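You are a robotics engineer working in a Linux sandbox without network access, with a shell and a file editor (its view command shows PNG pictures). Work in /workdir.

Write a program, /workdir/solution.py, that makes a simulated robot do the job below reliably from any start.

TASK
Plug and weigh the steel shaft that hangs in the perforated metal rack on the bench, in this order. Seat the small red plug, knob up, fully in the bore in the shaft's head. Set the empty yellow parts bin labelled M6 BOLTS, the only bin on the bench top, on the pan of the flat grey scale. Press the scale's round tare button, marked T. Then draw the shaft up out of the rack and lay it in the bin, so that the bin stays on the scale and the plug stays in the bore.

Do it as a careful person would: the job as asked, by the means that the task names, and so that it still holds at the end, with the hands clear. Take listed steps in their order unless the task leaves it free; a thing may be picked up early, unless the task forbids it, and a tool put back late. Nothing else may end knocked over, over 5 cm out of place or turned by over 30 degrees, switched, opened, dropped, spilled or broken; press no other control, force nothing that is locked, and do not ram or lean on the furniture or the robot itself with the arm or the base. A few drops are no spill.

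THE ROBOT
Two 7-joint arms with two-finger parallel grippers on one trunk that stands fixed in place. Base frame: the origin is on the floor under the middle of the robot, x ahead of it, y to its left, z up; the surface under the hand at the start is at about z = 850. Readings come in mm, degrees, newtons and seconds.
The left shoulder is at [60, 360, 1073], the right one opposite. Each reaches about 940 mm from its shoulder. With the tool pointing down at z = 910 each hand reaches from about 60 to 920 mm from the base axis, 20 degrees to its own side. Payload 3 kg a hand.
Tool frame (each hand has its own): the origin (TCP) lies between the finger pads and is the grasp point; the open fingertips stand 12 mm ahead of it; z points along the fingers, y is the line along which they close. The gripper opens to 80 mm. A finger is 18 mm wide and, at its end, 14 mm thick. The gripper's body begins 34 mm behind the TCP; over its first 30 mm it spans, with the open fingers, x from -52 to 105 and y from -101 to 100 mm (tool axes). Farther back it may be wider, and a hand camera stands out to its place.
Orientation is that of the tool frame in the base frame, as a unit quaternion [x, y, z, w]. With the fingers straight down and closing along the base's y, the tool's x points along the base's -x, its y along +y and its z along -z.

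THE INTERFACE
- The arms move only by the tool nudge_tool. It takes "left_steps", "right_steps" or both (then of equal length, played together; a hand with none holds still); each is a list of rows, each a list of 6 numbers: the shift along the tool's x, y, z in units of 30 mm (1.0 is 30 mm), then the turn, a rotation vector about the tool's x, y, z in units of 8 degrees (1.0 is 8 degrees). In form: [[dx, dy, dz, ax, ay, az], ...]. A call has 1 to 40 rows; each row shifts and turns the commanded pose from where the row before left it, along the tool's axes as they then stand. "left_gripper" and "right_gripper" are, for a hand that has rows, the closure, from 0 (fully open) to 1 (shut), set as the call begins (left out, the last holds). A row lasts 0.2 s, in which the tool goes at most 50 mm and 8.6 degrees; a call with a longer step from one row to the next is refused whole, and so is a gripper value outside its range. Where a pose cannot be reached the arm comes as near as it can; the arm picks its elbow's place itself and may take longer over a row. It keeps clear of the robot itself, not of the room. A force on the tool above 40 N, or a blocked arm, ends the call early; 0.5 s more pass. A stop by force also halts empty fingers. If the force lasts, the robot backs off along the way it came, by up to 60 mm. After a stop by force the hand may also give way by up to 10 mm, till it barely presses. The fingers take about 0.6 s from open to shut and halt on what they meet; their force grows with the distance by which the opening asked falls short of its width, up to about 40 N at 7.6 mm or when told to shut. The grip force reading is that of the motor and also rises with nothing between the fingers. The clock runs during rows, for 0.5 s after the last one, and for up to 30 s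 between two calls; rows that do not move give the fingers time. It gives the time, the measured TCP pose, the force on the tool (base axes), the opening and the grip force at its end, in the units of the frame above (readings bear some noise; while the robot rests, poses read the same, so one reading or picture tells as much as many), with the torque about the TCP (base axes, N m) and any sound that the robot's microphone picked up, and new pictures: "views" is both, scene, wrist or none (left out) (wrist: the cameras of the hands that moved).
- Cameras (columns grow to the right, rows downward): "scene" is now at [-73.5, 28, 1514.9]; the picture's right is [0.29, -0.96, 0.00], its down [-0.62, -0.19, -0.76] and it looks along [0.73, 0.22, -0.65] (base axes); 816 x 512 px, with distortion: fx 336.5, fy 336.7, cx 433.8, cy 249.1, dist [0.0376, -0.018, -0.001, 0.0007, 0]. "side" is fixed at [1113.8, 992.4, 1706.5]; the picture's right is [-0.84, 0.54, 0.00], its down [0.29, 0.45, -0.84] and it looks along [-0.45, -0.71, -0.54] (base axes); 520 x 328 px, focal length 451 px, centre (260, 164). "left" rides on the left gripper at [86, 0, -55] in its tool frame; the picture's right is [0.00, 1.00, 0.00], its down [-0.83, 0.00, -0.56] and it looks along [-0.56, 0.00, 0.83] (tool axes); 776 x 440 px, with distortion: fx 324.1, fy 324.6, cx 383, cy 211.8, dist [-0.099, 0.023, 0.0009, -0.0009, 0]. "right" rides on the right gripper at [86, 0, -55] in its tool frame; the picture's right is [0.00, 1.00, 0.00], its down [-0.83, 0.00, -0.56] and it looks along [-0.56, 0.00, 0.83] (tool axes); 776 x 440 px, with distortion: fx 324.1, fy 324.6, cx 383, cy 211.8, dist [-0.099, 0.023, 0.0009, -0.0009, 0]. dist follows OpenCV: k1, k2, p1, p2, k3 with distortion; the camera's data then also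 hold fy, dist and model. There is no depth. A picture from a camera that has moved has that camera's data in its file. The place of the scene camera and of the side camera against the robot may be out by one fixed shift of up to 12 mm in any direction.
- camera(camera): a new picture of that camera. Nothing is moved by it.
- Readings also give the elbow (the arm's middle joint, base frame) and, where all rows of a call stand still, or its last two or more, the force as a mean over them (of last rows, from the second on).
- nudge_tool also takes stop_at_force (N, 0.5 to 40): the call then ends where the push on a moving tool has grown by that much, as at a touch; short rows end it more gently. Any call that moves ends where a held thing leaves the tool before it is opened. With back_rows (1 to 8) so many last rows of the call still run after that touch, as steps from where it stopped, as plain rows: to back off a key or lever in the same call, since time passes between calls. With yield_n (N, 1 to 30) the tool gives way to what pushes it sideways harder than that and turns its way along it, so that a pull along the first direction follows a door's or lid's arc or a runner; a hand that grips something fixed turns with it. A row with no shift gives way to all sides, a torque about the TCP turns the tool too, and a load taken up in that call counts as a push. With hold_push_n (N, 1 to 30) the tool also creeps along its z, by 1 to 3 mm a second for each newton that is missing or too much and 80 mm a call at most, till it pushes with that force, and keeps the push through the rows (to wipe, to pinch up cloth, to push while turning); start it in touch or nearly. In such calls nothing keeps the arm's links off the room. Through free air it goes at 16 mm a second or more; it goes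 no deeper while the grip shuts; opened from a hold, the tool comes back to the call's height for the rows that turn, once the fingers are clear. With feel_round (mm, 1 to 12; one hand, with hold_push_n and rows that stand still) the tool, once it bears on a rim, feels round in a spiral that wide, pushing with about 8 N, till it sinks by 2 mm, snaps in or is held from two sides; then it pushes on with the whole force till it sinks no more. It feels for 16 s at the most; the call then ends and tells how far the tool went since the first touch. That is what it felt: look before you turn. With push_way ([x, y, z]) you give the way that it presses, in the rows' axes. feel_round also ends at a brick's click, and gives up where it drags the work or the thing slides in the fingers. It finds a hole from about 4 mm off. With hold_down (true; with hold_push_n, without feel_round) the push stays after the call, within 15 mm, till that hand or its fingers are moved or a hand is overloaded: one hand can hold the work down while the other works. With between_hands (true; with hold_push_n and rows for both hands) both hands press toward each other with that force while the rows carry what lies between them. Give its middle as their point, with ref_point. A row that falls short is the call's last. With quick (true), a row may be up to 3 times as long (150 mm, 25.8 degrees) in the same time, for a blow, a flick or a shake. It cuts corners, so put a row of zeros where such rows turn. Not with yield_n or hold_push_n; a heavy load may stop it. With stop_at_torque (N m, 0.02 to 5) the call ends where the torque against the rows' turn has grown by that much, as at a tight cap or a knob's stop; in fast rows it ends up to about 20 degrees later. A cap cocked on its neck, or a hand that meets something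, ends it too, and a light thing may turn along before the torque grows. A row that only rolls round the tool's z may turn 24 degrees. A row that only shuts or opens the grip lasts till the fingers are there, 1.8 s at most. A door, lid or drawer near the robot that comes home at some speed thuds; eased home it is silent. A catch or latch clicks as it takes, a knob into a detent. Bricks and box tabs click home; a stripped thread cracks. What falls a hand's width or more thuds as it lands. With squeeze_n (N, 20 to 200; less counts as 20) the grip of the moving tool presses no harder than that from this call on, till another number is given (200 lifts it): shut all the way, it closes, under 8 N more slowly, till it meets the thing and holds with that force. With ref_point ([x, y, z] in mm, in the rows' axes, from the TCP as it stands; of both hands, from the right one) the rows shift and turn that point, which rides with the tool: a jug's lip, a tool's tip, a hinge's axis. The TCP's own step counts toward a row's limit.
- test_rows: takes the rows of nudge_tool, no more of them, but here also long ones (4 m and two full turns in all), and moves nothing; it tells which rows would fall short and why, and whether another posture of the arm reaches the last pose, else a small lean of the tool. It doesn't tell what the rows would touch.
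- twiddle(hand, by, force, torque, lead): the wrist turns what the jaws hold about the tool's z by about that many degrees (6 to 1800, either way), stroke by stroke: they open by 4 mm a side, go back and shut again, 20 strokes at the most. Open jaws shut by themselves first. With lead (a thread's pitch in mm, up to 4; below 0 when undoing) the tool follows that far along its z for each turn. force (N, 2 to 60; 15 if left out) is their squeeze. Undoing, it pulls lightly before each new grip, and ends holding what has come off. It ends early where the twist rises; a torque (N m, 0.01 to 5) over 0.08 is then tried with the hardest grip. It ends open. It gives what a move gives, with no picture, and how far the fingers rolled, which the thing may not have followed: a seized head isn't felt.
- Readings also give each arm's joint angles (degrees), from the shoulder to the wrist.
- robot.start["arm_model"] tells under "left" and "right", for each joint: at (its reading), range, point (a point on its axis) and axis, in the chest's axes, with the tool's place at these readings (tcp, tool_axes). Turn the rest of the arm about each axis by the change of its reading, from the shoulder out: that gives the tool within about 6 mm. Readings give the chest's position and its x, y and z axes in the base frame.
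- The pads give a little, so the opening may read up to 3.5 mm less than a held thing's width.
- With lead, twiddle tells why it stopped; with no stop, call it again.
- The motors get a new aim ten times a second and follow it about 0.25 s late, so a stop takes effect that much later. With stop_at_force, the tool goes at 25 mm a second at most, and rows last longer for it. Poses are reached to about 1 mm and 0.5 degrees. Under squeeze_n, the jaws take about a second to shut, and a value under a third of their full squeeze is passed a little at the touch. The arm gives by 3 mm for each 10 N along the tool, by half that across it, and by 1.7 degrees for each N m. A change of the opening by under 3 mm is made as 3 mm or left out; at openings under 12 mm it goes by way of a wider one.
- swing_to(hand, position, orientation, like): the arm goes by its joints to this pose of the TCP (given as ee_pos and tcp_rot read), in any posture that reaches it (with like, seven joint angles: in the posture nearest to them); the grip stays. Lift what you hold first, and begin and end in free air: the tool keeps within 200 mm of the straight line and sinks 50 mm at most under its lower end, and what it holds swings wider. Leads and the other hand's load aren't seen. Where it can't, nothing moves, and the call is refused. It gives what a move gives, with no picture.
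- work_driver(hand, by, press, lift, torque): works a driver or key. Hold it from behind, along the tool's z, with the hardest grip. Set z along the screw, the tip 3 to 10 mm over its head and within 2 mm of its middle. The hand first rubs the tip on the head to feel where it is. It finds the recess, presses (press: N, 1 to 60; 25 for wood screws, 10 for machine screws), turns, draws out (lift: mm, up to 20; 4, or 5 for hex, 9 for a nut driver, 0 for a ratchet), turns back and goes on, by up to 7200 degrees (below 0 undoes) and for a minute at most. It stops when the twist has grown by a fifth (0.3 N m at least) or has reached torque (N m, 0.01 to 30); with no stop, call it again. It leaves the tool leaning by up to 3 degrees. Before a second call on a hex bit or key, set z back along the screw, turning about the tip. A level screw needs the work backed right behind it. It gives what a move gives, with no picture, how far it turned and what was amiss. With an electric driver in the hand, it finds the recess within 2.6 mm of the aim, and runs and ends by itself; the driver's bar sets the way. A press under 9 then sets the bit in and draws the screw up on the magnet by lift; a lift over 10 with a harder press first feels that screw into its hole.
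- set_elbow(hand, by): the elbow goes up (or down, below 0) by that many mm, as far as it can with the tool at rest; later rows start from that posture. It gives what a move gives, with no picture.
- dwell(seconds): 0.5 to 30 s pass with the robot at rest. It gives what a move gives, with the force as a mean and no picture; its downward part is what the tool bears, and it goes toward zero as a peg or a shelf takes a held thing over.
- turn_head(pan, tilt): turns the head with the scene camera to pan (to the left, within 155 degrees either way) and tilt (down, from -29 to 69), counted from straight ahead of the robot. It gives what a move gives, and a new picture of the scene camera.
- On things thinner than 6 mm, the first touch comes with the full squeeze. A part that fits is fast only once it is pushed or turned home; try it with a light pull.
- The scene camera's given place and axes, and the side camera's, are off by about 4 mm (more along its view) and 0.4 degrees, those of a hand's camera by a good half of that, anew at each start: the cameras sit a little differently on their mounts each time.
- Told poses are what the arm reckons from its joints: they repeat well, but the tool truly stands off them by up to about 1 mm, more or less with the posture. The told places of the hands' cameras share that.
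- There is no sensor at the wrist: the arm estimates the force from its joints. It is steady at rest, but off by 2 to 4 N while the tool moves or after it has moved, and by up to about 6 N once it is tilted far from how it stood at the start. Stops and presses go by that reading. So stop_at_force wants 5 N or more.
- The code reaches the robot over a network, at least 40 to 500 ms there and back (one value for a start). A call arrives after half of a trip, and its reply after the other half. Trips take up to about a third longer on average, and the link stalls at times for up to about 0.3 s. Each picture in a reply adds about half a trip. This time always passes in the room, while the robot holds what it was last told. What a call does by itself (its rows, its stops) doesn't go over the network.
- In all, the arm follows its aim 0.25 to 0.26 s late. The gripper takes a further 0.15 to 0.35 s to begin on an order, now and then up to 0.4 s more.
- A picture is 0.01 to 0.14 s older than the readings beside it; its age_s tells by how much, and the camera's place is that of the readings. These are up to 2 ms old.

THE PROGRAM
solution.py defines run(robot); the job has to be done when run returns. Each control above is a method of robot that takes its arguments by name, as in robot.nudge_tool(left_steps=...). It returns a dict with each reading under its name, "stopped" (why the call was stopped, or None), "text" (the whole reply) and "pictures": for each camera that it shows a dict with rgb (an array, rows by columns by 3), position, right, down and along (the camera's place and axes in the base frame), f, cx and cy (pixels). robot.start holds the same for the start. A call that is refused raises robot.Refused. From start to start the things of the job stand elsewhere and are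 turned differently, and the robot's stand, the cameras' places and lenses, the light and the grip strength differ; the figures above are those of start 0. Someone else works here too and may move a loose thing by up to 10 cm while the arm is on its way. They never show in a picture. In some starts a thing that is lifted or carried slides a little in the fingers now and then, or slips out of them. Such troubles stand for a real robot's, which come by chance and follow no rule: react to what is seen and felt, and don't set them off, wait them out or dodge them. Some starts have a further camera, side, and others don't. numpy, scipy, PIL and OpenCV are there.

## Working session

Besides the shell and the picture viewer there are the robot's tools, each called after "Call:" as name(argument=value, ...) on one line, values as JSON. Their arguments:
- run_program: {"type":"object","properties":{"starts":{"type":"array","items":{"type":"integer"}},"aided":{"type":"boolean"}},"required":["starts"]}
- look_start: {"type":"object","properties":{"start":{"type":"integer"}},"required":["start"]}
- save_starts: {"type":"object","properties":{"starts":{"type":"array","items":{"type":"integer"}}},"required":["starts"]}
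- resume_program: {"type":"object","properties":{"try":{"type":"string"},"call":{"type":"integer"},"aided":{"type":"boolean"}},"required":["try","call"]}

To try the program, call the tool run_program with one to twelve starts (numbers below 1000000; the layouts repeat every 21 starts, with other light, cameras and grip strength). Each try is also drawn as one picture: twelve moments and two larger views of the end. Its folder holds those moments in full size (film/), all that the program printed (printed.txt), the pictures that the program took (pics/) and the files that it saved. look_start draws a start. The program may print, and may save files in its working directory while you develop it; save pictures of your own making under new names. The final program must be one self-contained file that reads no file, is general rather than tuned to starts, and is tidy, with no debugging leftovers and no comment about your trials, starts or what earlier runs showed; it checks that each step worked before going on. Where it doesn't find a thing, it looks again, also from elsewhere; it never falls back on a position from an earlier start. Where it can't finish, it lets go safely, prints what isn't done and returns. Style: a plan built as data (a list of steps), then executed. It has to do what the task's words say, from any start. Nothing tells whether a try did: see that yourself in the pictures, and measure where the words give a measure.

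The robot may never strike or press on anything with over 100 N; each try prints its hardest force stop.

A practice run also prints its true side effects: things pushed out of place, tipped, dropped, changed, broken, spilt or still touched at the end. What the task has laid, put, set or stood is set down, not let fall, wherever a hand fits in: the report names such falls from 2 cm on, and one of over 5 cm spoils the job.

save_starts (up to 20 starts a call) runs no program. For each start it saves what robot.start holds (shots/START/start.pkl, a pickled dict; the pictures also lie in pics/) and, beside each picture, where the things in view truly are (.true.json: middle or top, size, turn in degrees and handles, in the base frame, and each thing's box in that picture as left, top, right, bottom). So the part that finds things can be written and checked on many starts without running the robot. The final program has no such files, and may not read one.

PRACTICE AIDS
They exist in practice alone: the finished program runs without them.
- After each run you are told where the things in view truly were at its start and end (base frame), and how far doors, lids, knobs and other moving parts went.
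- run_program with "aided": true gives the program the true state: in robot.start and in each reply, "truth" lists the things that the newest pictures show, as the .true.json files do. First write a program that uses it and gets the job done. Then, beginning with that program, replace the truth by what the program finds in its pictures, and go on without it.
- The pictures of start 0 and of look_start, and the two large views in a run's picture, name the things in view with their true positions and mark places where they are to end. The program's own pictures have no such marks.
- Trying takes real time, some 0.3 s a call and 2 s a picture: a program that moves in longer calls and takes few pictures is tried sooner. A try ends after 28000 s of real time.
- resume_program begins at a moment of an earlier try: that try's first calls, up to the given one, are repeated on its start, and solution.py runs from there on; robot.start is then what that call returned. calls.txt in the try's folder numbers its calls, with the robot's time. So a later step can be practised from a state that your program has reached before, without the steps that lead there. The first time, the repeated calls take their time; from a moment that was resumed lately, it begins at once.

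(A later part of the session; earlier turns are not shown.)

```bash
cd /workdir && cat src/3_motion.py
```

```text
# ------------------------------------------------------------ reach and room

Block = namedtuple("Block", "pose half padding", defaults=[0])
Option = namedtuple("Option", "hand way cost choice")
Route = namedtuple("Route", "hand way choice joints score")

# The hand as balls in the tool frame: x, y, z, radius.
HAND_BALLS = np.array([[x, y, -34, 0] for x in (-30, 30) for y in np.linspace(-101, 101, 9)]
                      + [[0, y, -66, 32] for y in np.linspace(-72, 72, 5)]
                      + [[-42, 0, -60, 14], [-42, 0, -80, 14], [92, 0, -62, 24], [58, 0, -80, 12],
                         [0, 0, -125, 50], [0, 0, -175, 55], [0, 0, -235, 55]], float)
FINGER_BALLS = np.array([[0, y, 0, 16] for y in (-47, 0, 47)], float)
LINK_RADIUS = 72.0
STRETCHED = 27.0                # the elbow's angle when the arm is straight


def block(frame, low, high):
    low, high = np.array(low, float), np.array(high, float)
    return Block(Pose(frame.place((low + high) / 2), frame.axes), (high - low) / 2)


def room_to(blocks, centres, radii):
    """The least gap between some balls and some blocks, for each set of balls."""
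    room = np.full(centres.shape[:-2], np.inf)
    for pose, half, padding in blocks:
        beyond = abs(pose.local(centres)) - half
        gaps = np.linalg.norm(np.maximum(beyond, 0), axis=-1) + np.minimum(beyond.max(-1), 0) - radii
        room = np.minimum(room, gaps.min(-1) - padding)
    return room


class Arm:
    """An arm's kinematics, worked out for many postures at once."""

    def __init__(self, start, hand):
        model = start["arm_model"][hand]
        chest = Pose(np.array(start["chest position"], float), np.array(start["chest axes"], float).T)
        self.rest = np.array(model["at"], float)
        self.low, self.high = np.array(model["range"], float).T
        self.low[3] = STRETCHED
        self.points = chest.place(model["point"])
        axes = np.array(model["axis"]) @ chest.axes.T
        self.axes = axes / np.linalg.norm(axes, axis=1, keepdims=True)
        self.tool = chest.then(Pose(np.array(model["tcp"]), Rotation.from_matrix(np.transpose(model["tool_axes"])).as_matrix()))
        self.side, self.shoulder = SIDE[hand], self.points[0]
        self.pan_sense = np.sign(self.axes[0, 2])
        self.roll_sense = np.sign(self.axes[6] @ self.tool.axes[:, 2])
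        self.column = Block(level(*self.shoulder).shifted(-170 * Z), 170 * Z, 66)
        self.parked_blocks = [self.column._replace(padding=92),
                              Block(level(*self.shoulder).shifted(640 * Z), np.array([150, 150, 0]), 150)]

    def parked(self, azimuth):
        """The posture with the hand raised over the shoulder, which is narrowest toward the azimuth."""
        return np.array([self.pan_sense * azimuth, -45, 0, 80, 0, 87, 0], float)

    def folded(self, azimuth, roll):
        """The posture with the hand drawn in, high and pointing down."""
        return np.array([self.pan_sense * azimuth, -42, 0, 135, 0, 87, roll], float)

    def bearing(self, point):
        return heading(point - self.shoulder)

    def forward(self, joints):
        """Tool positions, tool axes, and a point and a direction for each joint."""
        spin, shift = np.tile(np.eye(3), (len(joints), 1, 1)), np.zeros((len(joints), 3))
        points, axes = [], []
        for point, axis, angle in zip(self.points, self.axes, np.radians(joints - self.rest).T[..., None, None]):
            points.append(spin @ point + shift)
            axes.append(spin @ axis)
            cross = np.cross(np.eye(3), axis)
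            spin = spin @ (np.eye(3) + np.sin(angle) * cross + (1 - np.cos(angle)) * (cross @ cross))
            shift = points[-1] - spin @ point
        return spin @ self.tool.at + shift, spin @ self.tool.axes, np.stack(points, 1), np.stack(axes, 1)

    def pose(self, joints):
        at, axes, _, _ = self.forward(joints[None])
        return Pose(at[0], axes[0])

    def solve(self, joints, at, axes, rounds):
        """The postures that reach these poses with the least motion, and by how much they miss."""
        for _ in range(rounds):
            now_at, now_axes, points, pivots = self.forward(joints)
            error = np.c_[(at - now_at) / 300, np.cross(now_axes, axes, axis=1).sum(2) / 2]
            rates = np.concatenate([np.cross(pivots, now_at[:, None] - points) / 300, pivots], 2)
            change = (rates @ np.linalg.solve(rates.swapaxes(1, 2) @ rates + 1e-4 * np.eye(6), error[..., None]))[..., 0]
            change *= 0.4 / np.maximum(abs(change).max(1, keepdims=True), 0.4)
            joints = np.clip(joints + np.degrees(change), self.low, self.high)
        return joints, np.linalg.norm(at - now_at, axis=1) + 40 * np.linalg.norm(axes - now_axes, axis=(1, 2))

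    def postures(self, at, axes, swivel):
        """Elbow-up postures for these poses, with the elbow swung aside by about `swivel`."""
        wrists = at - 200 * axes[..., 2] - self.shoulder
        joints = np.tile([0.0, 5, swivel, 100, 0, 75, 0], (len(at), 1))
        joints[:, 0] = self.pan_sense * np.degrees(np.arctan2(wrists[:, 1], wrists[:, 0])) - swivel
        rest = self.forward(joints)[1].swapaxes(1, 2) @ axes
        roll = np.degrees(np.arctan2(rest[:, 1, 0] - rest[:, 0, 1], rest[:, 0, 0] + rest[:, 1, 1]))
        middle = (self.low[6] + self.high[6]) / 2
        joints[:, 6] = middle + wrap(self.roll_sense * roll - middle)
        return self.solve(joints, at, axes, 14)

    def after(self, joints, way):
        """The posture at the end of a way that begins in this one."""
        for pose in along(way, 70, 14):
            joints = self.solve(joints[None], pose.at[None], pose.axes[None], 4)[0][0]
        return joints

    def links(self, joints):
        """The middles of balls: one for the bulge beside the wrist, then the forearm from the elbow to the wrist."""
        _, _, points, axes = self.forward(joints)
        elbow, wrist = points[:, 3:4], points[:, 4:5]
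        forearm = elbow + (wrist - elbow) * np.linspace(0, 1, 5)[:, None]
        return np.concatenate([wrist - 62 * self.side * axes[:, 5:6], forearm], 1)

    def room(self, joints, blocks, balls=HAND_BALLS):
        """The least gap between the arm and the blocks or its own column, for each posture."""
        at, axes, _, _ = self.forward(joints)
        centres = at[:, None] + balls[:, :3] @ axes.swapaxes(1, 2)
        return np.minimum(room_to([*blocks, self.column], centres, balls[:, 3]), room_to(blocks, self.links(joints), LINK_RADIUS))

    def judge(self, ways, blocks, swivel):
        """For each way the posture to begin it in, and how much it leaves to spare in the joints and in the room."""
        count = max(map(len, ways))
        at, axes = (np.array([[way[min(k, len(way) - 1)][part] for way in ways] for k in range(count)]) for part in (0, 1))
        first, miss = self.postures(at[0], axes[0], swivel)
        joints, spare = first.copy(), np.where(miss < 2, np.inf, -np.inf)
        for k in range(count):
            live = np.flatnonzero(spare > 0)
            if not len(live):
                break
            after, miss = self.solve(joints[live], at[k, live], axes[k, live], 4)
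            limits = np.minimum(after - self.low, self.high - after).min(1)
            jerk = abs(after - joints[live]).max(1)
            spare[live] = np.min([spare[live], limits, 45 - jerk, self.room(after, blocks), np.where(miss < 2, 99, -1)], 0)
            joints[live] = after
        return first, spare


# -------------------------------------------------------------------- motion

class Setback(Exception):
    """An attempt that did not come off."""


def rows_through(poses):
    return np.array([np.r_[before.local(after.at) / 30, turn_between(before.axes, after.axes) / 8]
                     for before, after in zip(poses, poses[1:])])


class Body:
    """The robot, moved by poses rather than rows."""

    def __init__(self, robot):
        self.robot = robot
        self.readings = dict(robot.start)
        self.arms = {hand: Arm(robot.start, hand) for hand in SIDE}
        self.shunned = []           # routes that led to a setback

    def call(self, control, **arguments):
        try:
            reply = getattr(self.robot, control)(**arguments)
        except self.robot.Refused as refusal:
            raise Setback(f"{control} was refused: {refusal}") from refusal
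        self.readings.update(reply)
        return reply

    def pose(self, hand):
        return Pose(np.array(self.readings[f"{hand}_ee_pos"], float),
                    Rotation.from_quat(self.readings[f"{hand}_tcp_rot"]).as_matrix())

    def joints(self, hand):
        return np.array(self.readings[f"{hand}_joint angles"], float)

    def gap(self, hand):
        return self.readings[f"{hand}_finger_gap"]

    def picture(self, camera):
        return Picture(self.call("camera", camera=camera)["pictures"][camera])

    def head_picture(self, pan, tilt):
        return Picture(self.call("turn_head", pan=float(pan), tilt=float(tilt))["pictures"]["scene"])

    def nudge(self, hand, rows, gap=None, **options):
        options[f"{hand}_steps"] = np.asarray(rows, float).tolist()
        if gap is not None:
            options[f"{hand}_gripper"] = 1 - gap / OPENING
        return self.call("nudge_tool", **options)

    def grip(self, hand, gap):
        self.nudge(hand, np.zeros((5, 6)), gap)
        return self.gap(hand)

    def follow(self, hand, way, step, swing, **options):
        """Take the tool through some poses; the reply of the last call tells whether it was stopped."""
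        rows = np.r_[rows_through(along([self.pose(hand), *way], step, swing)), np.zeros((1, 6))]
        for begin in range(0, len(rows), 40):
            reply = self.nudge(hand, rows[begin:begin + 40], **options)
            if reply["stopped"]:
                break
        return reply

    def move(self, hand, way, step=40, swing=8, within=6.0, **options):
        """A move through free air, which has to arrive."""
        for _ in range(3):
            stopped = self.follow(hand, way, step, swing, **options)["stopped"]
            if stopped:
                raise Setback(stopped)
            way, now = way[-1:], self.pose(hand)
            miss = length(now.at - way[0].at) + length(turn_between(now.axes, way[0].axes))
            if miss < within:
                return
        if miss > 6:
            raise Setback(f"the {hand} hand fell short of its aim")

    def feel(self, hand, way, force, step=5):
        """A slow move that ends at a touch, with the reply."""
        return self.follow(hand, way, step, 2, stop_at_force=force)

    def swing(self, hand, joints):
        """Go to a posture straight through the joints, in parts that keep the tool near a line."""
        arm, now = self.arms[hand], self.joints(hand)
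        if abs(joints - now).max() < 1:
            return
        halfway = (now + joints) / 2
        begin, middle, end = arm.pose(now), arm.pose(halfway), arm.pose(joints)
        if length(middle.at - (begin.at + end.at) / 2) > 130 or middle.at[2] < min(begin.at[2], end.at[2]) - 30:
            self.swing(hand, halfway)
        reply = self.call("swing_to", hand=hand, position=end.at.tolist(), like=joints.tolist(),
                          orientation=Rotation.from_matrix(end.axes).as_quat().tolist())
        if reply["stopped"]:
            raise Setback(reply["stopped"])

    def travel(self, hand, joints, blocks):
        """Take an empty hand to a posture, by way of folded ones where the blocks are in the way."""
        arm, now = self.arms[hand], self.joints(hand)
        here, there = (arm.folded(arm.bearing(arm.links(end[None])[0, -1]), end[6]) for end in (now, joints))
        detours = [[], [(now + joints + here + there) / 4], [(now + here) / 2, (joints + there) / 2],
                   [(here + there) / 2], [here], [there], [here, there]]
        balls, rooms = np.r_[HAND_BALLS, FINGER_BALLS], []
        for detour in detours:
            stations = [now, *detour, joints]
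            trail = np.concatenate([np.linspace(a, b, 25) for a, b in zip(stations, stations[1:])])
            room = arm.room(trail, blocks, balls)
            rooms.append(min(room.min() - min(room[0], room[-1], 40) + 3, 0))
        for station in [*detours[int(np.argmax(rooms))], joints]:
            self.swing(hand, station)

    def choose(self, options, blocks, least=4.0):
        """The best of some options, by what it leaves to spare, its cost and how far off it begins."""
        best = None
        for hand, arm in self.arms.items():
            own = [option for option in options if option.hand == hand]
            ways = [along(option.way, 70, 14) for option in own]
            costs = [option.cost + 6 * sum(route.hand == hand and apart(route.way[0], option.way[0]) < 12
                                           for route in self.shunned) for option in own]
            for swivel in (0, 35, -35) if own else ():
                first, spare = arm.judge(ways, blocks + self.arms[other_hand(hand)].parked_blocks, swivel)
                scores = np.minimum(spare, 22) - costs - abs(first - self.joints(hand)).max(1) / 60 - abs(swivel) / 20
                k = np.where(spare > least, scores, -np.inf).argmax()
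                if spare[k] > least and (best is None or scores[k] > best.score):
                    best = Route(hand, own[k].way, own[k].choice, first[k], scores[k])
        return best

    def can_follow(self, hand, way):
        """Whether the robot itself finds a way in reach from where the hand is."""
        rows = rows_through([self.pose(hand), *way])
        return f"{hand} hand would fall short" not in self.call("test_rows", **{f"{hand}_steps": rows[:40].tolist()})


def other_hand(hand):
    return "left" if hand == "right" else "right"
```

```bash
cd /workdir && cat src/4_job.py
```

```text
# ----------------------------------------------------------------------- job

PlugMove = namedtuple("PlugMove", "hold pick goal put lean steep slant", defaults=[0])
BinMove = namedtuple("BinMove", "wall spin tilt goal sweep under_way higher")
ShaftMove = namedtuple("ShaftMove", "azimuth spin early")

# Openings that tell of a good hold.
KNOB_GAP, FLANGE_GAP, WALL_GAP, HEAD_GAP = (8, 15), (8, 45), (1, 8), (39, 48)
PLUG_OPENING = 50.0
COCKED = 12.0                   # how far the plug leans while its edge finds the bore
SHAFT_HOLD = 164.0              # from the shaft's tip to where its head is gripped
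TIP_REST = -85.0                # where along the bin the tip is to lie


def knob_hold(tilt, spin):
    """The tool in the plug's frame: on the knob, the fingertips just clear of the flange."""
    tips = 12 * math.cos(math.radians(tilt)) + 9 * math.sin(math.radians(tilt))
    return Pose(Z * (KNOB[0] + tips + 1.5), pointing(0, tilt, spin))


def flange_hold(lean, aside, tilt, spin):
    """The tool in the frame of a lying plug: across its flange, the fingertips clear of what it lies on."""
    axes = turn(Y, -lean) @ pointing(aside, tilt, spin)
    return Pose(Z * PLUG_WAIST - 6 * axes[:, 2], axes)


def cocked_plug(side, slide, height, share):
    """The plug in the bore's frame, leaning to one side and slid toward it."""
    return Pose(np.array([0, side * slide, height]), turn(X, -side * share * COCKED))


def bin_hold(move):
    """The tool in the bin's frame: on the middle of a long wall."""
    return Pose(np.array([-5, move.wall * (BIN_WIDE - WALL) / 2, BIN_HIGH - 16]), pointing(0, move.tilt, move.spin))


def shaft_hold(move):
    """The tool in the frame of the shaft's tip: on the head, clear of the plug."""
    return Pose(np.array([-2.5, 0, SHAFT_HOLD]), pointing(0, 60, move.spin))


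class Job:
    """What is known of the bench, and the skills and checks of which the plan is made."""

    def __init__(self, robot):
        self.body = Body(robot)
        self.rack = self.bore = self.scale = self.bin = self.plug = None
        self.holding = None         # the hand that has something in it
        self.route = None           # the last one that was begun
        self.gaze = np.array(robot.start["head pan, tilt"], float)
        self.head_view = None

    # -- the room

    def blocks(self, *without):
        """What the arms keep off. The bench beside the rack counts as taken: by machines left, by tools right."""
        (deep, wide), bench = RACK_HALF, BENCH - RACK_TOP
        blocks = {
            "bench": block(self.rack, (-deep - STRIP - 20, -1500, -500), (600, 1500, bench)),
            "plate": block(self.rack, (-deep - 5, -wide - 5, -12), (deep, wide + 5, 0)),
            "base": block(self.rack, (-deep - 8, -wide - 5, bench), (deep, wide + 5, bench + 35)),
            "inside": block(self.rack, (-deep + 35, -wide, bench), (deep, wide, 0)),
            "left post": block(self.rack, (-deep + 5, wide - 35, bench), (deep, wide + 5, 0)),
            "right post": block(self.rack, (-deep + 5, -wide - 5, bench), (deep, 35 - wide, 0)),
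            "machines": block(self.rack, (-deep - 15, wide + 40, bench), (600, 1200, 500)),
            "tools": block(self.rack, (-deep - 15, -1200, bench), (600, -wide, bench + 42)),
            "jars": block(self.rack, (-deep + 150, -1200, bench), (600, -wide, bench + 130)),
            "shaft": block(self.bore, (-24, -24, -48), (24, 24, 18)) if self.bore else
            block(self.rack, (-deep, -wide, 0), (deep, wide, 50)),
            "scale": self.scale and Block(self.scale.then(level(*SCALE_MIDDLE)), np.r_[SCALE_HALF, 3]),
            "bin": self.bin and self.bin_block()}
        return [item for name, item in blocks.items() if item and name not in without]

    def bin_block(self):
        return block(self.bin, BIN_SOLID.min(0), BIN_SOLID.max(0))

    def bin_walls(self):
        x, y = BIN_LONG / 2, BIN_WIDE / 2
        return [block(self.bin, *corners) for corners in (
            [(-x, -y, 0), (WALL - x, y, BIN_HIGH)], [(x - WALL, -y, 0), (x, y, LIP_HIGH)],
            [(-x, -y, 0), (x - 20, WALL - y, BIN_HIGH)], [(-x, y - WALL, 0), (x - 20, y, BIN_HIGH)])]

    def in_bin(self, point):
        return bool(self.bin) and (abs(self.bin.local(point)[:2]) < [BIN_LONG / 2, BIN_WIDE / 2]).all()

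    def ground(self, point):
        """The height of the scale or the bench under a point."""
        on_scale = self.scale and (abs(self.scale.local(point) - SCALE_MIDDLE)[:2] < SCALE_HALF).all()
        return PAN_TOP if on_scale else BENCH

    def floor(self, point):
        """The height of whatever a small thing would rest on under a point."""
        if (abs(self.rack.local(point)[:2]) < RACK_HALF).all() and point[2] > RACK_TOP - 40:
            return RACK_TOP
        return self.bin.at[2] + WALL if self.in_bin(point) else self.ground(point)

    def strip(self):
        """The middle of the free bench in front of the rack."""
        return self.rack.then(level(-RACK_HALF[0] - STRIP / 2, 0, BENCH - RACK_TOP))

    def travel(self, hand, joints):
        self.body.travel(hand, joints, self.body.arms[other_hand(hand)].parked_blocks + (self.blocks() if self.rack else []))

    def park(self, hand, azimuth=0.0):
        parked = self.body.arms[hand].parked(azimuth)
        if abs(self.body.joints(hand) - parked)[:6].max() > 10:
            self.travel(hand, parked)

    def choose(self, options, blocks, purpose):
        route = self.body.choose(options, blocks)
        if route is None:
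            raise Setback(f"no arm can {purpose}")
        return route

    def begin(self, route):
        """Bring a route's hand to where the route begins, with the other one out of the way."""
        self.route = route
        other = self.body.arms[other_hand(route.hand)]
        trail = np.concatenate([pose.place(HAND_BALLS[:, :3]) for pose in route.way])
        nearest = min(trail, key=lambda point: length(point - other.shoulder))
        self.park(other_hand(route.hand), other.bearing(nearest) if length(nearest - other.shoulder) < 300 else 0)
        self.travel(route.hand, route.joints)
        if len(route.way) > 1 and not self.body.can_follow(route.hand, route.way):
            raise Setback(f"the {route.hand} arm cannot go the way that was chosen")

    def shun_route(self):
        """Have the next attempt go about it in another way, if there is one."""
        if self.route:
            self.body.shunned.append(self.route)

    def carry(self, hand, way, gaps, name, **options):
        """Move with a thing in the hand, and make sure that it is still there."""
        try:
            self.body.move(hand, way, **options)
        finally:
            self.check_hold(hand, gaps, name)

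    def check_hold(self, hand, gaps, name):
        self.holding = hand if self.body.gap(hand) > min(gaps[0], 5) else None
        if not gaps[0] < self.body.gap(hand) < gaps[1]:
            raise Setback(f"the {name} is not held right" if self.holding else f"the {name} is not in the hand")

    def release(self, hand, gap):
        self.body.grip(hand, gap)
        self.holding = None

    def rise(self, hand, by):
        """Go straight up, however far the arm's aim has sunk into what it pressed on."""
        self.body.follow(hand, [self.body.pose(hand).shifted(by * Z)], 30, 8)

    def make_safe(self):
        """Set down what is held, where it is, and lift low hands clear."""
        if self.holding:
            hand = self.holding
            self.body.feel(hand, [self.body.pose(hand).shifted(-250 * Z)], 7)
            self.release(hand, min(self.body.gap(hand) + 25, OPENING))
        for hand in SIDE:
            height = self.body.pose(hand).at[2]
            if height < HEAD_TOP + 50:
                self.rise(hand, min(HEAD_TOP + 60 - height, 130))

    # -- looking

    def inspect(self, point, distance, finder, facing=None, hands=tuple(SIDE)):
        """What a finder makes of a close picture of a point, taken by whichever hand is best placed."""
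        options = []
        for hand, spin, lean in itertools.product(hands, (0, 180), (10, 25)):
            ahead = self.body.arms[hand].bearing(point) if facing is None else facing
            for aside in (0, 28, -28, 60, -60) if facing is None else (0, 25, -25):
                axes = pointing(ahead + aside, lean + (34 if spin else -34), spin)
                options.append(Option(hand, [looking_at(point, axes, distance)], abs(aside) / 100 + lean / 20, None))
        route = self.body.choose(options, self.blocks())
        if route is None:
            return None
        self.begin(route)
        found = finder(self.body.picture(route.hand))
        if found is None:
            self.shun_route()
        return found

    def overview(self, pan=0, tilt=0):
        self.hands_clear()
        return self.body.head_picture(*(self.gaze + (pan, tilt)))

    def views(self):
        """Pictures of the bench, from more and more places."""
        yield self.head_view or self.overview()
        for azimuth, (hand, arm) in itertools.product((0, 50, -35), self.body.arms.items()):
            self.park(other_hand(hand))
            self.travel(hand, arm.folded(azimuth * SIDE[hand], 0))
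            yield self.body.picture(hand)
        for pan, tilt in ((-35, 0), (35, 0), (0, 20), (0, -15)):
            yield self.overview(pan, tilt)

    def search(self, name, finder):
        for picture in self.views():
            found = finder(picture)
            if found:
                return found
        raise Setback(f"the {name} is not to be seen")

    def locate(self, name, known, spots, close_up):
        """A thing as it is seen from close by: where it was, or wherever a search shows something like it."""
        def confirmed(picture):
            return next(filter(None, map(close_up, filter(None, spots(picture)))), None)

        return known and close_up(known) or self.search(name, confirmed)

    def survey(self):
        """Find the rack and the bin roughly, and the shaft's bore and the scale from close by."""
        self.head_view = first = self.overview()
        try:
            self.rack, heads = self.search("rack", self.rack_and_heads)
            self.scale = self.search("scale", self.scale_on_strip)
            self.bin = self.search("bin", lambda picture: find_bin(picture, self.ground))
        finally:
            self.head_view = None
        self.view_bore(heads)
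        self.view_display()
        self.plug = next(iter(self.plug_spots(first)), None)

    @staticmethod
    def rack_and_heads(picture):
        rack = find_rack(picture)
        return rack and (rack, likely_heads(picture, rack))

    def scale_on_strip(self, picture):
        return find_scale(picture, self.strip(), (STRIP / 2 + 40, 800), 1.5)

    def view_bore(self, heads):
        """Look into the likely heads till one shows the bore, and place the rack by the hole under that."""
        for head in heads[:6]:
            self.bore = self.inspect(head, 240, partial(find_bore, near=head, within=150))
            if self.bore:
                error = min((self.bore.at - hole for hole in self.rack.place(RACK_HOLES)), key=length)
                self.rack = self.rack.shifted(error * [1, 1, 0])
                return
        raise Setback("the shaft's bore is not to be seen")

    def view_display(self):
        """Look down on the display from its front, and place the scale by that; gives the width of the writing."""
        def close_up(scale):
            def read(picture):
                seen = find_scale(picture, scale.then(level(*DISPLAY_AT)), (140, 190), 3.5)
                return seen and (seen, text_width(picture, seen))

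            return self.inspect(scale.place(DISPLAY_AT), 260, read, scale.yaw)

        self.scale, width = self.locate("scale", self.scale, lambda picture: [self.scale_on_strip(picture)], close_up)
        return width

    def view_bin(self, hands=tuple(SIDE)):
        """Look down into the bin, and place it by that."""
        def close_up(known):
            return self.inspect(known.at + 40 * Z, 350, partial(find_bin, floor=self.ground, known=known), hands=hands)

        self.bin = self.locate("bin", self.bin, lambda picture: [find_bin(picture, self.ground)], close_up)

    # -- the plug

    def plug_spots(self, picture):
        """Where on the bench or the rack there is something red of the plug's size, the likeliest first."""
        spots = []
        for blob in picture.red_blobs():
            z = RACK_TOP
            for _ in range(3):
                point = picture.on_level(blob.middle, z + 17)[0]
                z = self.floor(point)
            if self.bore and length(picture.on_level(blob.middle, HEAD_TOP + 5)[0] - self.bore.at) < 45:
                point, z = self.bore.at + Z, HEAD_TOP - STEM[1]
            depth, aside, _ = self.strip().local(point)
            if 300 < blob.area * picture.grain(point) ** 2 < 2200 and -160 < depth < 300 and abs(aside) < 1000:
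                spots.append((abs(depth), level(*point[:2], z)))
        return [spot for _, spot in sorted(spots, key=lambda pair: pair[0])]

    def plug_in(self, picture, known, within=130):
        seated = length((known.at - self.bore.at)[:2]) < within and find_seated_plug(picture, self.bore.at)
        return seated or find_loose_plug(picture, known.at, within, self.floor)

    def view_plug(self):
        def close_up(spot):
            return self.inspect(spot.at + 17 * Z, 230, partial(self.plug_in, known=spot))

        known, self.plug = self.plug, None
        self.plug = self.locate("plug", known, lambda picture: self.plug_spots(picture)[:2], close_up)

    def plug_way(self, move):
        """From above the plug, by the grip and the carry, to above where it was put."""
        standing = self.plug.lean < 20
        grip = (level(*self.plug.at, move.pick) if standing else self.plug).then(move.hold)
        waist = self.plug.place(PLUG_WAIST * Z)
        spot = {"bore": self.bore.at - STEM[1] * Z, "pan": self.scale.at, "spot": np.r_[waist[:2], self.floor(waist)]}
        put = resting_plug(*spot[move.goal], move.put, move.lean).then(move.hold)
        away = Z - move.slant * grip.axes[:, 2] * [1, 1, 0]
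        over, lifted = put.shifted(30 * Z), grip.shifted((45 if move.slant else 30) * away)
        if move.steep:
            height = max(lifted.at[2], over.at[2]) + (0 if move.goal == "bore" else 70)
            path = [Pose(np.r_[end.at[:2], height], end.axes) for end in (lifted, over)]
        else:
            front = over.shifted(self.rack.axes @ [-95, -60, 0]) if move.goal == "bore" else over
            half = between(lifted, front, length(front.at - lifted.at) / 2 + 1, 360)[0]
            path = [half.shifted(min(lifted.at[2] - half.at[2], 0) / 2 * Z), front]
        return [grip.shifted(66 * Z + 34 * away), grip.shifted(34 * away), grip, lifted, *path, over, put, put.shifted(100 * Z)]

    def upright_moves(self, hand, goal, steep):
< truncated lines 306-365 >
...g = self.plug, self.plug_in(self.body.picture(route.hand), self.plug)
            if self.plug is None or apart(self.plug, known) > 25:
                break
            if apart(self.plug, known) < 2.5:
                return
        raise Setback("the plug is not where it was")

    def take_plug(self, route, gaps):
        """Grip the plug where a last look shows it, and give the way from there on."""
        hand, move = route.hand, route.choice
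        self.hover_over_plug(route)
        _, near, grip, *way = self.plug_way(move)
        self.body.move(hand, [near.shifted((grip.at - near.at) / 4)], within=1.2)
        if self.body.feel(hand, [grip], 8)["stopped"]:
            raise Setback("the fingers met something on their way down to the plug")
        self.body.grip(hand, 0)
        self.check_hold(hand, gaps, "plug")
        return way

    def seat_plug(self):
        self.view_plug()
        route = self.plug_route()
        hand, move = route.hand, route.choice
        gaps = KNOB_GAP if self.plug.lean < 20 else FLANGE_GAP
        if move.goal == "bore":
            self.sight_bore(route)
        *path, put, above = self.take_plug(route, gaps)
        try:
            self.carry(hand, path, gaps, "plug")
            if move.goal == "bore":
                self.insert_plug(hand, move.hold)
            else:
                self.body.feel(hand, [put.shifted(-4 * Z)], 5)
            self.check_hold(hand, gaps, "plug")
        except Setback:
            self.plug = None
            raise
        self.plug = self.body.pose(hand).then(move.hold.inverse())
        self.release(hand, PLUG_OPENING)
        self.rise(hand, 30)
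        self.body.move(hand, [above])

    def insert_plug(self, hand, hold):
        """Dip an edge of the cocked plug into the bore, slide it to the wall, straighten the plug and push it home."""
        body, side = self.body, SIDE[hand]
        for error in ((0, 0), (0, 2 * side), (2.5, 0), (-2.5, 0), (0, -2 * side)):
            tool = body.pose(hand)
            held = find_held_plug(body.picture(hand), tool, hold) or tool.then(hold.inverse())
            bore, grasp = level(*self.bore.at, held.yaw).then(level(*error, 0)), held.inverse().then(tool)

            def offered(slide, height, share):
                return bore.then(cocked_plug(side, slide, height, share)).then(grasp)

            def pressing(*way):
                body.follow(hand, way, 1, 1.2, hold_push_n=6, push_way=(-Z @ body.pose(hand).axes).tolist())
                self.check_hold(hand, KNOB_GAP, "plug")
                return bore.local(body.pose(hand).then(grasp.inverse()).at)[2]

            self.carry(hand, [offered(-4, 9, 1)], KNOB_GAP, "plug", step=10, swing=4, within=1.5)
            body.feel(hand, [offered(-4, -6, 1)], 5, step=2)
            height = bore.local(body.pose(hand).then(grasp.inverse()).at)[2]
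            height = pressing(offered(2.5, height, 1))
            if pressing(offered(1.5, height, 0.5), offered(0.5, height, 0)) < -6:
                body.feel(hand, [body.pose(hand).shifted(-18 * Z)], 20)
                if bore.local(body.pose(hand).then(grasp.inverse()).at)[2] < 4 - STEM[1]:
                    return
            self.rise(hand, offered(0, 13, 0).at[2] - body.pose(hand).at[2])
        self.carry(hand, [offered(0, 15, 0).shifted((self.scale.at - self.bore.at) * [1, 1, 0])], KNOB_GAP, "plug")
        raise Setback("the plug did not enter the bore")

    def plug_is_seated(self):
        if length((self.plug.at - self.bore.at)[:2]) > 8:
            return False
        seen = find_seated_plug(self.body.picture(self.route.hand), self.bore.at)
        return seen is not None and length((seen.at - self.bore.at)[:2]) < 4

    # -- the bin

    def bin_way(self, move):
        """From above the bin, by the grip and a low carry that turns it clear of the rack, to above its goal.

        It turns by `under_way` before it travels and by the rest of `sweep` after; with None, as it travels."""
        start, goal = self.rack.inverse().then(self.bin), self.rack.inverse().then(move.goal)
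        height = max(start.at[2] + 20, PAN_TOP + 16 - RACK_TOP) + move.higher
        stations = [(0, 0), (0.8, move.sweep), (1, move.sweep)] if move.under_way is None else \
            [(0, 0), (0, move.under_way), (1, move.under_way), (1, move.sweep)]
        path = [level(*start.at[:2], height, start.yaw)]
        for first, second in zip(stations, stations[1:]):
            for share, angle in np.linspace(first, second, 2 + int(abs(second[1] - first[1]) / 15)):
                x, y, _ = start.at + share * (goal.at - start.at)
                reach = (BIN_SOLID @ turn(Z, start.yaw + angle)[0]).max()
                path.append(level(min(x, -RACK_HALF[0] - 36 - reach), y, height, start.yaw + angle))
        path += [level(*goal.at[:2], height, goal.yaw), goal.shifted(16 * Z)]
        path = [pose for pose, following in zip(path, [*path[1:], goal]) if apart(pose, following) > 0.1]
        poses = [self.bin.shifted(130 * Z), self.bin.shifted(55 * Z), self.bin,
                 *(self.rack.then(pose) for pose in path), move.goal, move.goal.shifted(130 * Z)]
        return [pose.then(bin_hold(move)) for pose in poses]

    def bin_options(self, goals, plain):
        for wall, spin, (goal, cost) in itertools.product((1, -1), (0, 180), goals):
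            short = wrap(goal.yaw - self.bin.yaw)
            crosswise = [wrap(self.rack.yaw + yaw - self.bin.yaw) for yaw in (0, 180)]
            for sweep in (sweep for sweep in (short, short - math.copysign(360, short)) if abs(sweep) < 230):
                for under_way, tilt, higher in itertools.product(*(
                        ([None, 0, sweep], [0], [0]) if plain else ([None, 0, sweep, *crosswise], [0, 15, -15], [0, 35]))):
                    move = BinMove(wall, spin, tilt, goal, sweep, under_way, higher)
                    turning = abs(sweep) if under_way is None else 20 + abs(under_way) + abs(sweep - under_way)
                    if turning < 260:
                        way = self.bin_way(move)
                        for hand in SIDE:
                            yield Option(hand, way, cost + turning / 30 + abs(tilt) / 8 + higher / 10, move)

    def bin_route(self):
        """Onto the pan, across it, with the lip where the shaft can be laid over it; else turned part way."""
        goals = [self.scale.then(level(*BIN_AT, lip)) for lip in (90, -90)]
        goals = [(goal, -lay.score) for goal in goals for lay in [self.shaft_route(goal)] if lay]
        aside = self.scale.local(self.bin.at)[1]
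        y = self.strip().local(self.scale.place([0, math.copysign(max(abs(aside), 210), aside), 0]))[1]
        part_way = [(self.strip().then(level(-25, y, 0, yaw)), 0) for yaw in (0, 180)]
        part_way = [pair for pair in part_way if apart(pair[0], self.bin) > 40]
        for stage, plain in itertools.product((goals, part_way), (True, False)):
            route = self.body.choose(list(self.bin_options(stage, plain)), self.blocks("bin"), 8 if plain else 4)
            if route:
                return route
        raise Setback("no arm can take the bin")

    def place_bin(self):
        self.view_display()
        self.view_bin()
        route = self.bin_route()
        hand, move = route.hand, route.choice
        _, hover, grip, *path, put, above = route.way
        self.begin(route)
        self.body.move(hand, [hover], gap=60)
        seen = refit_bin(self.body.picture(hand), self.bin)
        if seen is None or apart(seen, self.bin) > 16:
            raise Setback("the bin is not where it was")
        self.body.move(hand, [grip.shifted(35 * Z)], within=2)
        if self.body.feel(hand, [grip], 8)["stopped"]:
            raise Setback("the fingers met something on their way down to the bin's wall")
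        self.body.grip(hand, 0)
        try:
            self.check_hold(hand, WALL_GAP, "bin")
            self.carry(hand, path, WALL_GAP, "bin", step=30, within=2)
            self.body.feel(hand, [put.shifted(-8 * Z)], 6)
        finally:
            held = self.body.pose(hand).then(bin_hold(move).inverse())
            self.bin = level(*held.at[:2], self.ground(held.at), held.yaw)
        self.release(hand, 36)
        self.rise(hand, 45)
        self.body.move(hand, [above])

    def bin_is_on_pan(self):
        self.view_bin()
        return self.bin_is_centred(1)

    def bin_is_centred(self, slack):
        placed = self.scale.inverse().then(self.bin)
        errors = np.r_[(placed.at - BIN_AT)[:2], abs(placed.yaw) - 90]
        return (abs(errors) < slack * np.array([9, 16, 5])).all()

    # -- the tare button

    def tare_way(self, axes):
        """Shut fingers come down on the button with their lowest edge."""
        edge = np.array([math.copysign(9, -axes[2, 0]), 0, 12])
        touch = Pose(self.scale.place(BUTTON_AT - 2 * X) - axes @ edge, axes)
        return [touch.shifted(self.scale.axes @ [-10, 0, 110]), touch.shifted(15 * Z), touch.shifted(-8 * Z)]

    def press_tare(self):
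        if self.view_display() is None:
            raise Setback("the scale's display cannot be read")
        aims = [(pointing(self.scale.yaw + aside, tilt, spin), abs(aside) / 5 + abs(tilt - 30) / 10)
                for aside, tilt, spin in itertools.product((0, 8, -8), (22, 28, 35, 45), (0, 180))]
        route = self.choose([Option(hand, self.tare_way(axes), cost, None) for hand in SIDE for axes, cost in aims],
                            self.blocks("scale"), "reach the tare button")
        hand, (above, near, pressed) = route.hand, route.way
        self.begin(route)
        self.body.move(hand, [near], gap=0, within=2)
        self.body.feel(hand, [pressed], 8)
        self.rise(hand, 25)
        self.body.move(hand, [above])
        self.body.grip(hand, OPENING)

    def scale_is_tared(self):
        """With the bin on it, the display shows a lone nought."""
        width = self.view_display()
        return width is not None and 22 < width < 35

    # -- the shaft

    def shaft_draw(self, move):
        """To the head, and up with it till the tip is clear of the rack."""
        grip = level(*(self.bore.at - SHAFT_LENGTH * Z), move.azimuth).then(shaft_hold(move))
        back = -grip.axes[:, 2]
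        return [grip.shifted(75 * back + 45 * Z), grip.shifted(35 * back), grip,
                grip.shifted((RACK_TOP + 16 - HEAD_TOP + SHAFT_LENGTH) * Z)]

    def shaft_pose(self, move, bin_pose, lean, rise):
        """The tool with the shaft's tip `rise` above the bin's floor, and its head leaning toward the lip."""
        roll = wrap(move.azimuth - bin_pose.yaw) * (1 - move.early) * max(1 - lean / 50, 0)
        edge = np.array([TIP_REST + min(rise, 20), -10 * (bin_pose.axes[:, 1] @ self.rack.axes[:, 0]), WALL + rise])
        tip = Pose(edge, turn(Y, lean)).then(level(-TIP_RADIUS, 0, 0, roll))
        return bin_pose.then(tip).then(shaft_hold(move))

    def shaft_route(self, bin_pose):
        options = []
        for (hand, arm), spin, aside, early in itertools.product(
                self.body.arms.items(), (180, 0), range(-60, 76, 15), (0, 0.5, 1)):
            move = ShaftMove(arm.bearing(self.bore.at) + aside * SIDE[hand], spin, early)
            if abs(wrap(move.azimuth - bin_pose.yaw)) < 170:
                way = [*self.shaft_draw(move), self.shaft_pose(move, bin_pose, 0, RACK_TOP + 13 - PAN_TOP),
                       *(self.shaft_pose(move, bin_pose, lean, 0) for lean in (0, 10, 20, 30, 40, 50, 66, 82))]
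                options.append(Option(hand, [*way, way[-1].shifted(150 * Z)], 3 * (spin == 0) + early, move))
        low_bin = block(bin_pose, BIN_SOLID.min(0), BIN_SOLID.max(0) * [1, 1, 0.4])
        return self.body.choose(options, [*self.blocks("bin", "shaft"), low_bin])

    def lay_shaft(self):
        route = self.shaft_route(self.bin)
        if route is None:
            raise Setback("no arm can lay the shaft in the bin")
        hand, move = route.hand, route.choice
        self.view_bin([hand])
        if not self.bin_is_centred(2):
            raise Setback("the bin no longer stands on the pan")
        self.begin(route)
        plug = find_seated_plug(self.body.picture(hand), self.bore.at)
        if plug is None:
            raise Setback("the plugged shaft is not in the rack")
        self.bore = plug.shifted(STEM[1] * Z)
        _, near, grip, drawn = self.shaft_draw(move)
        self.body.move(hand, [near], gap=OPENING, within=1.5)
        if self.body.feel(hand, [grip], 8)["stopped"]:
            self.body.move(hand, [near])
            raise Setback("the hand met something on its way to the shaft's head")
        self.body.grip(hand, 0)
        self.check_hold(hand, HEAD_GAP, "shaft")
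        self.carry(hand, [drawn], HEAD_GAP, "shaft", step=30)
        self.carry(hand, [self.shaft_pose(move, self.bin, 0, rise) for rise in (RACK_TOP + 13 - PAN_TOP, 30)],
                   HEAD_GAP, "shaft")
        upright = self.shaft_pose(move, self.bin, 0, 0)
        self.carry(hand, [upright.shifted(12 * Z)], HEAD_GAP, "shaft")
        self.body.feel(hand, [upright.shifted(-8 * Z)], 6)
        self.check_hold(hand, HEAD_GAP, "shaft")
        slid = self.body.pose(hand).at[2] - upright.at[2]

        def leaning(lean):
            shaft = turn(self.bin.axes[:, 1], lean) @ Z
            return self.shaft_pose(move, self.bin, lean, 0).shifted(slid * shaft + 3 * Z)

        self.carry(hand, [leaning(lean) for lean in range(0, 71, 5)], HEAD_GAP, "shaft", step=20, swing=6)
        self.body.feel(hand, [leaning(lean) for lean in (74, 78, 82)], 8)
        self.release(hand, 56)
        self.rise(hand, 60)
        self.rise(hand, 100)

    def shaft_is_in_bin(self):
        return True

    def hands_clear(self):
        for hand in SIDE:
            self.park(hand)


Step = namedtuple("Step", "name act check tries")

PLAN = [
    Step("clear the view", Job.hands_clear, None, 2),
    Step("find the things", Job.survey, None, 2),
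    Step("seat the plug in the shaft's bore", Job.seat_plug, Job.plug_is_seated, 12),
    Step("set the bin on the scale", Job.place_bin, Job.bin_is_on_pan, 10),
    Step("press the tare button", Job.press_tare, Job.scale_is_tared, 3),
    Step("lay the shaft in the bin", Job.lay_shaft, Job.shaft_is_in_bin, 4),
    Step("draw the hands clear", Job.hands_clear, None, 2),
]


def perform(job, step):
    """Try a step till its check holds; after each setback the hands are made safe."""
    for _ in range(step.tries):
        try:
            step.act(job)
            if step.check is None or step.check(job):
                return True
        except Setback as setback:
            print(f"{step.name}: {setback}")
            job.shun_route()
            job.make_safe()
    return False


def run(robot):
    job = Job(robot)
    for index, step in enumerate(PLAN):
        if not perform(job, step):
            print("Not done:", "; ".join(rest.name for rest in PLAN[index:]))
            return
    print("Done.")
```

```bash
cd /workdir && sed -n 300,370p src/4_job.py; cat mk.sh sm.sh lg.sh pic.sh ed.py; ls dev; ls runs | tail -12
```

```text
            front = over.shifted(self.rack.axes @ [-95, -60, 0]) if move.goal == "bore" else over
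            half = between(lifted, front, length(front.at - lifted.at) / 2 + 1, 360)[0]
            path = [half.shifted(min(lifted.at[2] - half.at[2], 0) / 2 * Z), front]
        return [grip.shifted(66 * Z + 34 * away), grip.shifted(34 * away), grip, lifted, *path, over, put, put.shifted(100 * Z)]

    def upright_moves(self, hand, goal, steep):
        """The ways to take a standing plug by its knob, with their costs."""
        start, end = (self.body.arms[hand].bearing(pose.at) for pose in (self.plug, self.bore if goal == "bore" else self.scale))
        holds = [(15, 180), (30, 180), (45, 180)] + ([] if goal == "bore" else [(0, 180), (10, 0), (25, 0)])
        for (tilt, spin), pick, put in itertools.product(holds, (0, 25, -25, 50, -50, 80, -80), (0, 25, -25, 50)):
            yield (PlugMove(knob_hold(tilt, spin), start + pick * SIDE[hand], goal, end + put * SIDE[hand], 0, steep,
                            4 * (spin == 0)),
                   abs(tilt - 28) / 8 + (abs(pick) + abs(put)) / 60 + 8 * (spin == 0))

    def righting_moves(self, _hand, goal, steep):
        """The ways to turn a lying plug onto its foot or, from its knob, onto its stem with the knob this way."""
        leans = (0, 22) if self.plug.lean < 100 else (ON_STEM,)
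        for lean, tilt, spin, twist in itertools.product(leans, range(11, -56, -11), (0, 180), range(-180, 180, 45)):
            put = self.plug.yaw + twist
            yield (PlugMove(flange_hold(self.plug.lean, 0, tilt, spin), 0, goal, put, lean, steep),
                   abs(twist) / 60 + (abs(wrap(put - 180)) / 20 if lean == ON_STEM else lean / 8))

    def fetching_moves(self, _hand, goal, steep):
        """The ways to bring a lying plug into the open with its knob this way, gripped as it comes."""
        holds = [(0, 180), (35, 180), (22, 0)]
        for azimuth, (tilt, spin), put in itertools.product(range(-90, 91, 15), holds, range(0, 360, 45)):
            aside = self.rack.yaw + azimuth - self.plug.yaw
            yield (PlugMove(flange_hold(self.plug.lean, aside, tilt, spin), 0, goal, put, self.plug.lean, steep, 4 * (spin == 0)),
                   5 * abs(math.sin(math.radians(2 * aside))) + abs(put - 180) / 20)

    def plug_route(self):
        """Into the bore if one hand can do that; else to where the next attempt can take it better."""
        if self.plug.lean < 20:
            stages = [(self.upright_moves, "bore"), (self.upright_moves, "pan")]
        else:
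            stages = [(self.righting_moves, "spot"), (self.righting_moves, "pan"), (self.fetching_moves, "pan")]
        blocks = self.blocks("bin", "shaft") + self.bin_walls() if self.in_bin(self.plug.at) else self.blocks("shaft")
        for (moves, goal), steep in itertools.product(stages, (False, True)):
            options = [Option(hand, self.plug_way(move), cost, move) for hand in SIDE for move, cost in moves(hand, goal, steep)]
            route = self.body.choose([option for option in options if self.plug_has_room(option)], blocks)
            if route:
                return route
        raise Setback("no arm can take the plug")

    def plug_has_room(self, option):
        """The open fingertips land on nothing higher than the plug's floor, and a low carry keeps off the bin."""
        grip, path = option.way[2], np.array([pose.at for pose in option.way[3:-2]])
        tips = grip.place([[x, y, 12] for x in (-11, 11) for y in (-41, -22, 22, 41)])
        trail = np.linspace(path[:-1], path[1:], 8).reshape(-1, 3) - 18 * Z
        return (all(self.floor(tip) < tip[2] for tip in tips)
                and (option.choice.steep or room_to([self.bin_block()], trail, 26) > 0))

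    def sight_bore(self, route):
        """Place the bore as the hand's camera shows it from where the plug will be offered to it."""
        hand, over = route.hand, route.way[-3]
        self.begin(Route(hand, route.way[::-1], None, self.body.arms[hand].after(route.joints, route.way), 0))
        self.body.move(hand, [over], gap=OPENING)
        self.bore = find_bore(self.body.picture(hand), self.bore.at, 30) or self.bore
        self.rise(hand, 70)

    def hover_over_plug(self, route):
        """Look at the plug from just above till it is seen twice in one place, following it a little way."""
        self.begin(route)
        for _ in range(5):
            self.body.move(route.hand, [self.plug_way(route.choice)[1]], gap=PLUG_OPENING)
            known, self.plug = self.plug, self.plug_in(self.body.picture(route.hand), self.plug)
            if self.plug is None or apart(self.plug, known) > 25:
                break
            if apart(self.plug, known) < 2.5:
                return
        raise Setback("the plug is not where it was")
cd /workdir; cat src/[1-4]*.py > solution.py; [ "$1" = clean ] || cat dev/logger.py >> solution.py; python3 -m py_compile solution.py && wc solution.py
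# sm.sh prefix : one summary per run
for d in runs/$1*; do echo "== $d $(grep -c . $d/log.txt) lines; $(grep -E '^ *[0-9]+ t=' $d/log.txt | tail -1 | cut -c1-10)"; grep -E '!!!|REFUSED|test row|-> None \(|thud|left the tool|STOP.*(40|block)' $d/log.txt | grep -v -E 'choose\(|!!! Done' | sed -E 's/\|J[^|]*\|//; s/F\[[^]]*\]//; s/ +/ /g' | cut -c1-200 | head -${2:-12}; done
# lg.sh run [from] [to]: log without swings
sed -E "$([ -z "$J" ] && echo "s/ \|J[^|]*\|//;")"'s/_run_code>//; s/STOP stopped in row [0-9]+ \((left|right) hand\): /STOP /; s/the force on the tool changed by as much as was asked.*( heard: click)?/touch\1/; s/ camera \{.camera.: / /' runs/$1/log.txt | grep -v -E 'travel>swing .* dJ[0-9]$|swing>swing .* dJ[0-9]$' | awk -v a=${2:-0} -v b=${3:-9999} '/^ *[0-9]+ t=/{n=$1} n>=a&&n<=b' | cut -c1-170
# pic.sh run pattern : the picture files taken at log lines that match
python3 - "$@" <<'P'
import sys,re,glob
run,pat=sys.argv[1:3]
L=[l for l in open(f'runs/{run}/log.txt') if re.match(r' *\d+ t=',l) and ("camera {" in l or 'turn_head {' in l)]
F=sorted(f for f in glob.glob(f'runs/{run}/pics/*.png') if not f.split('/')[-1].startswith('000'))
print(' '.join(f for l,f in zip(L,F) if re.search(pat,l)))
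P
def sub(f,a,b,n=1):
    f={'1':'src/1_head.py','2':'src/2_vision.py','3':'src/3_motion.py','4':'src/4_job.py'}.get(str(f),f)
    s=open(f).read(); assert s.count(a)>=1,(f,a); s=s.replace(a,b) if n==0 else s.replace(a,b,n); open(f,'w').write(s)
base.py
e1.py
e2.py
e3.py
e4.py
e5.py
e6.py
e7.py
e8.py
logger.py
old_solution_e8.py
020_start1
020_start17
020_start5
020_start6
020_start7
020_start9
021_start17
022_start1
022_start5
022_start6
022_start7
022_start9
```

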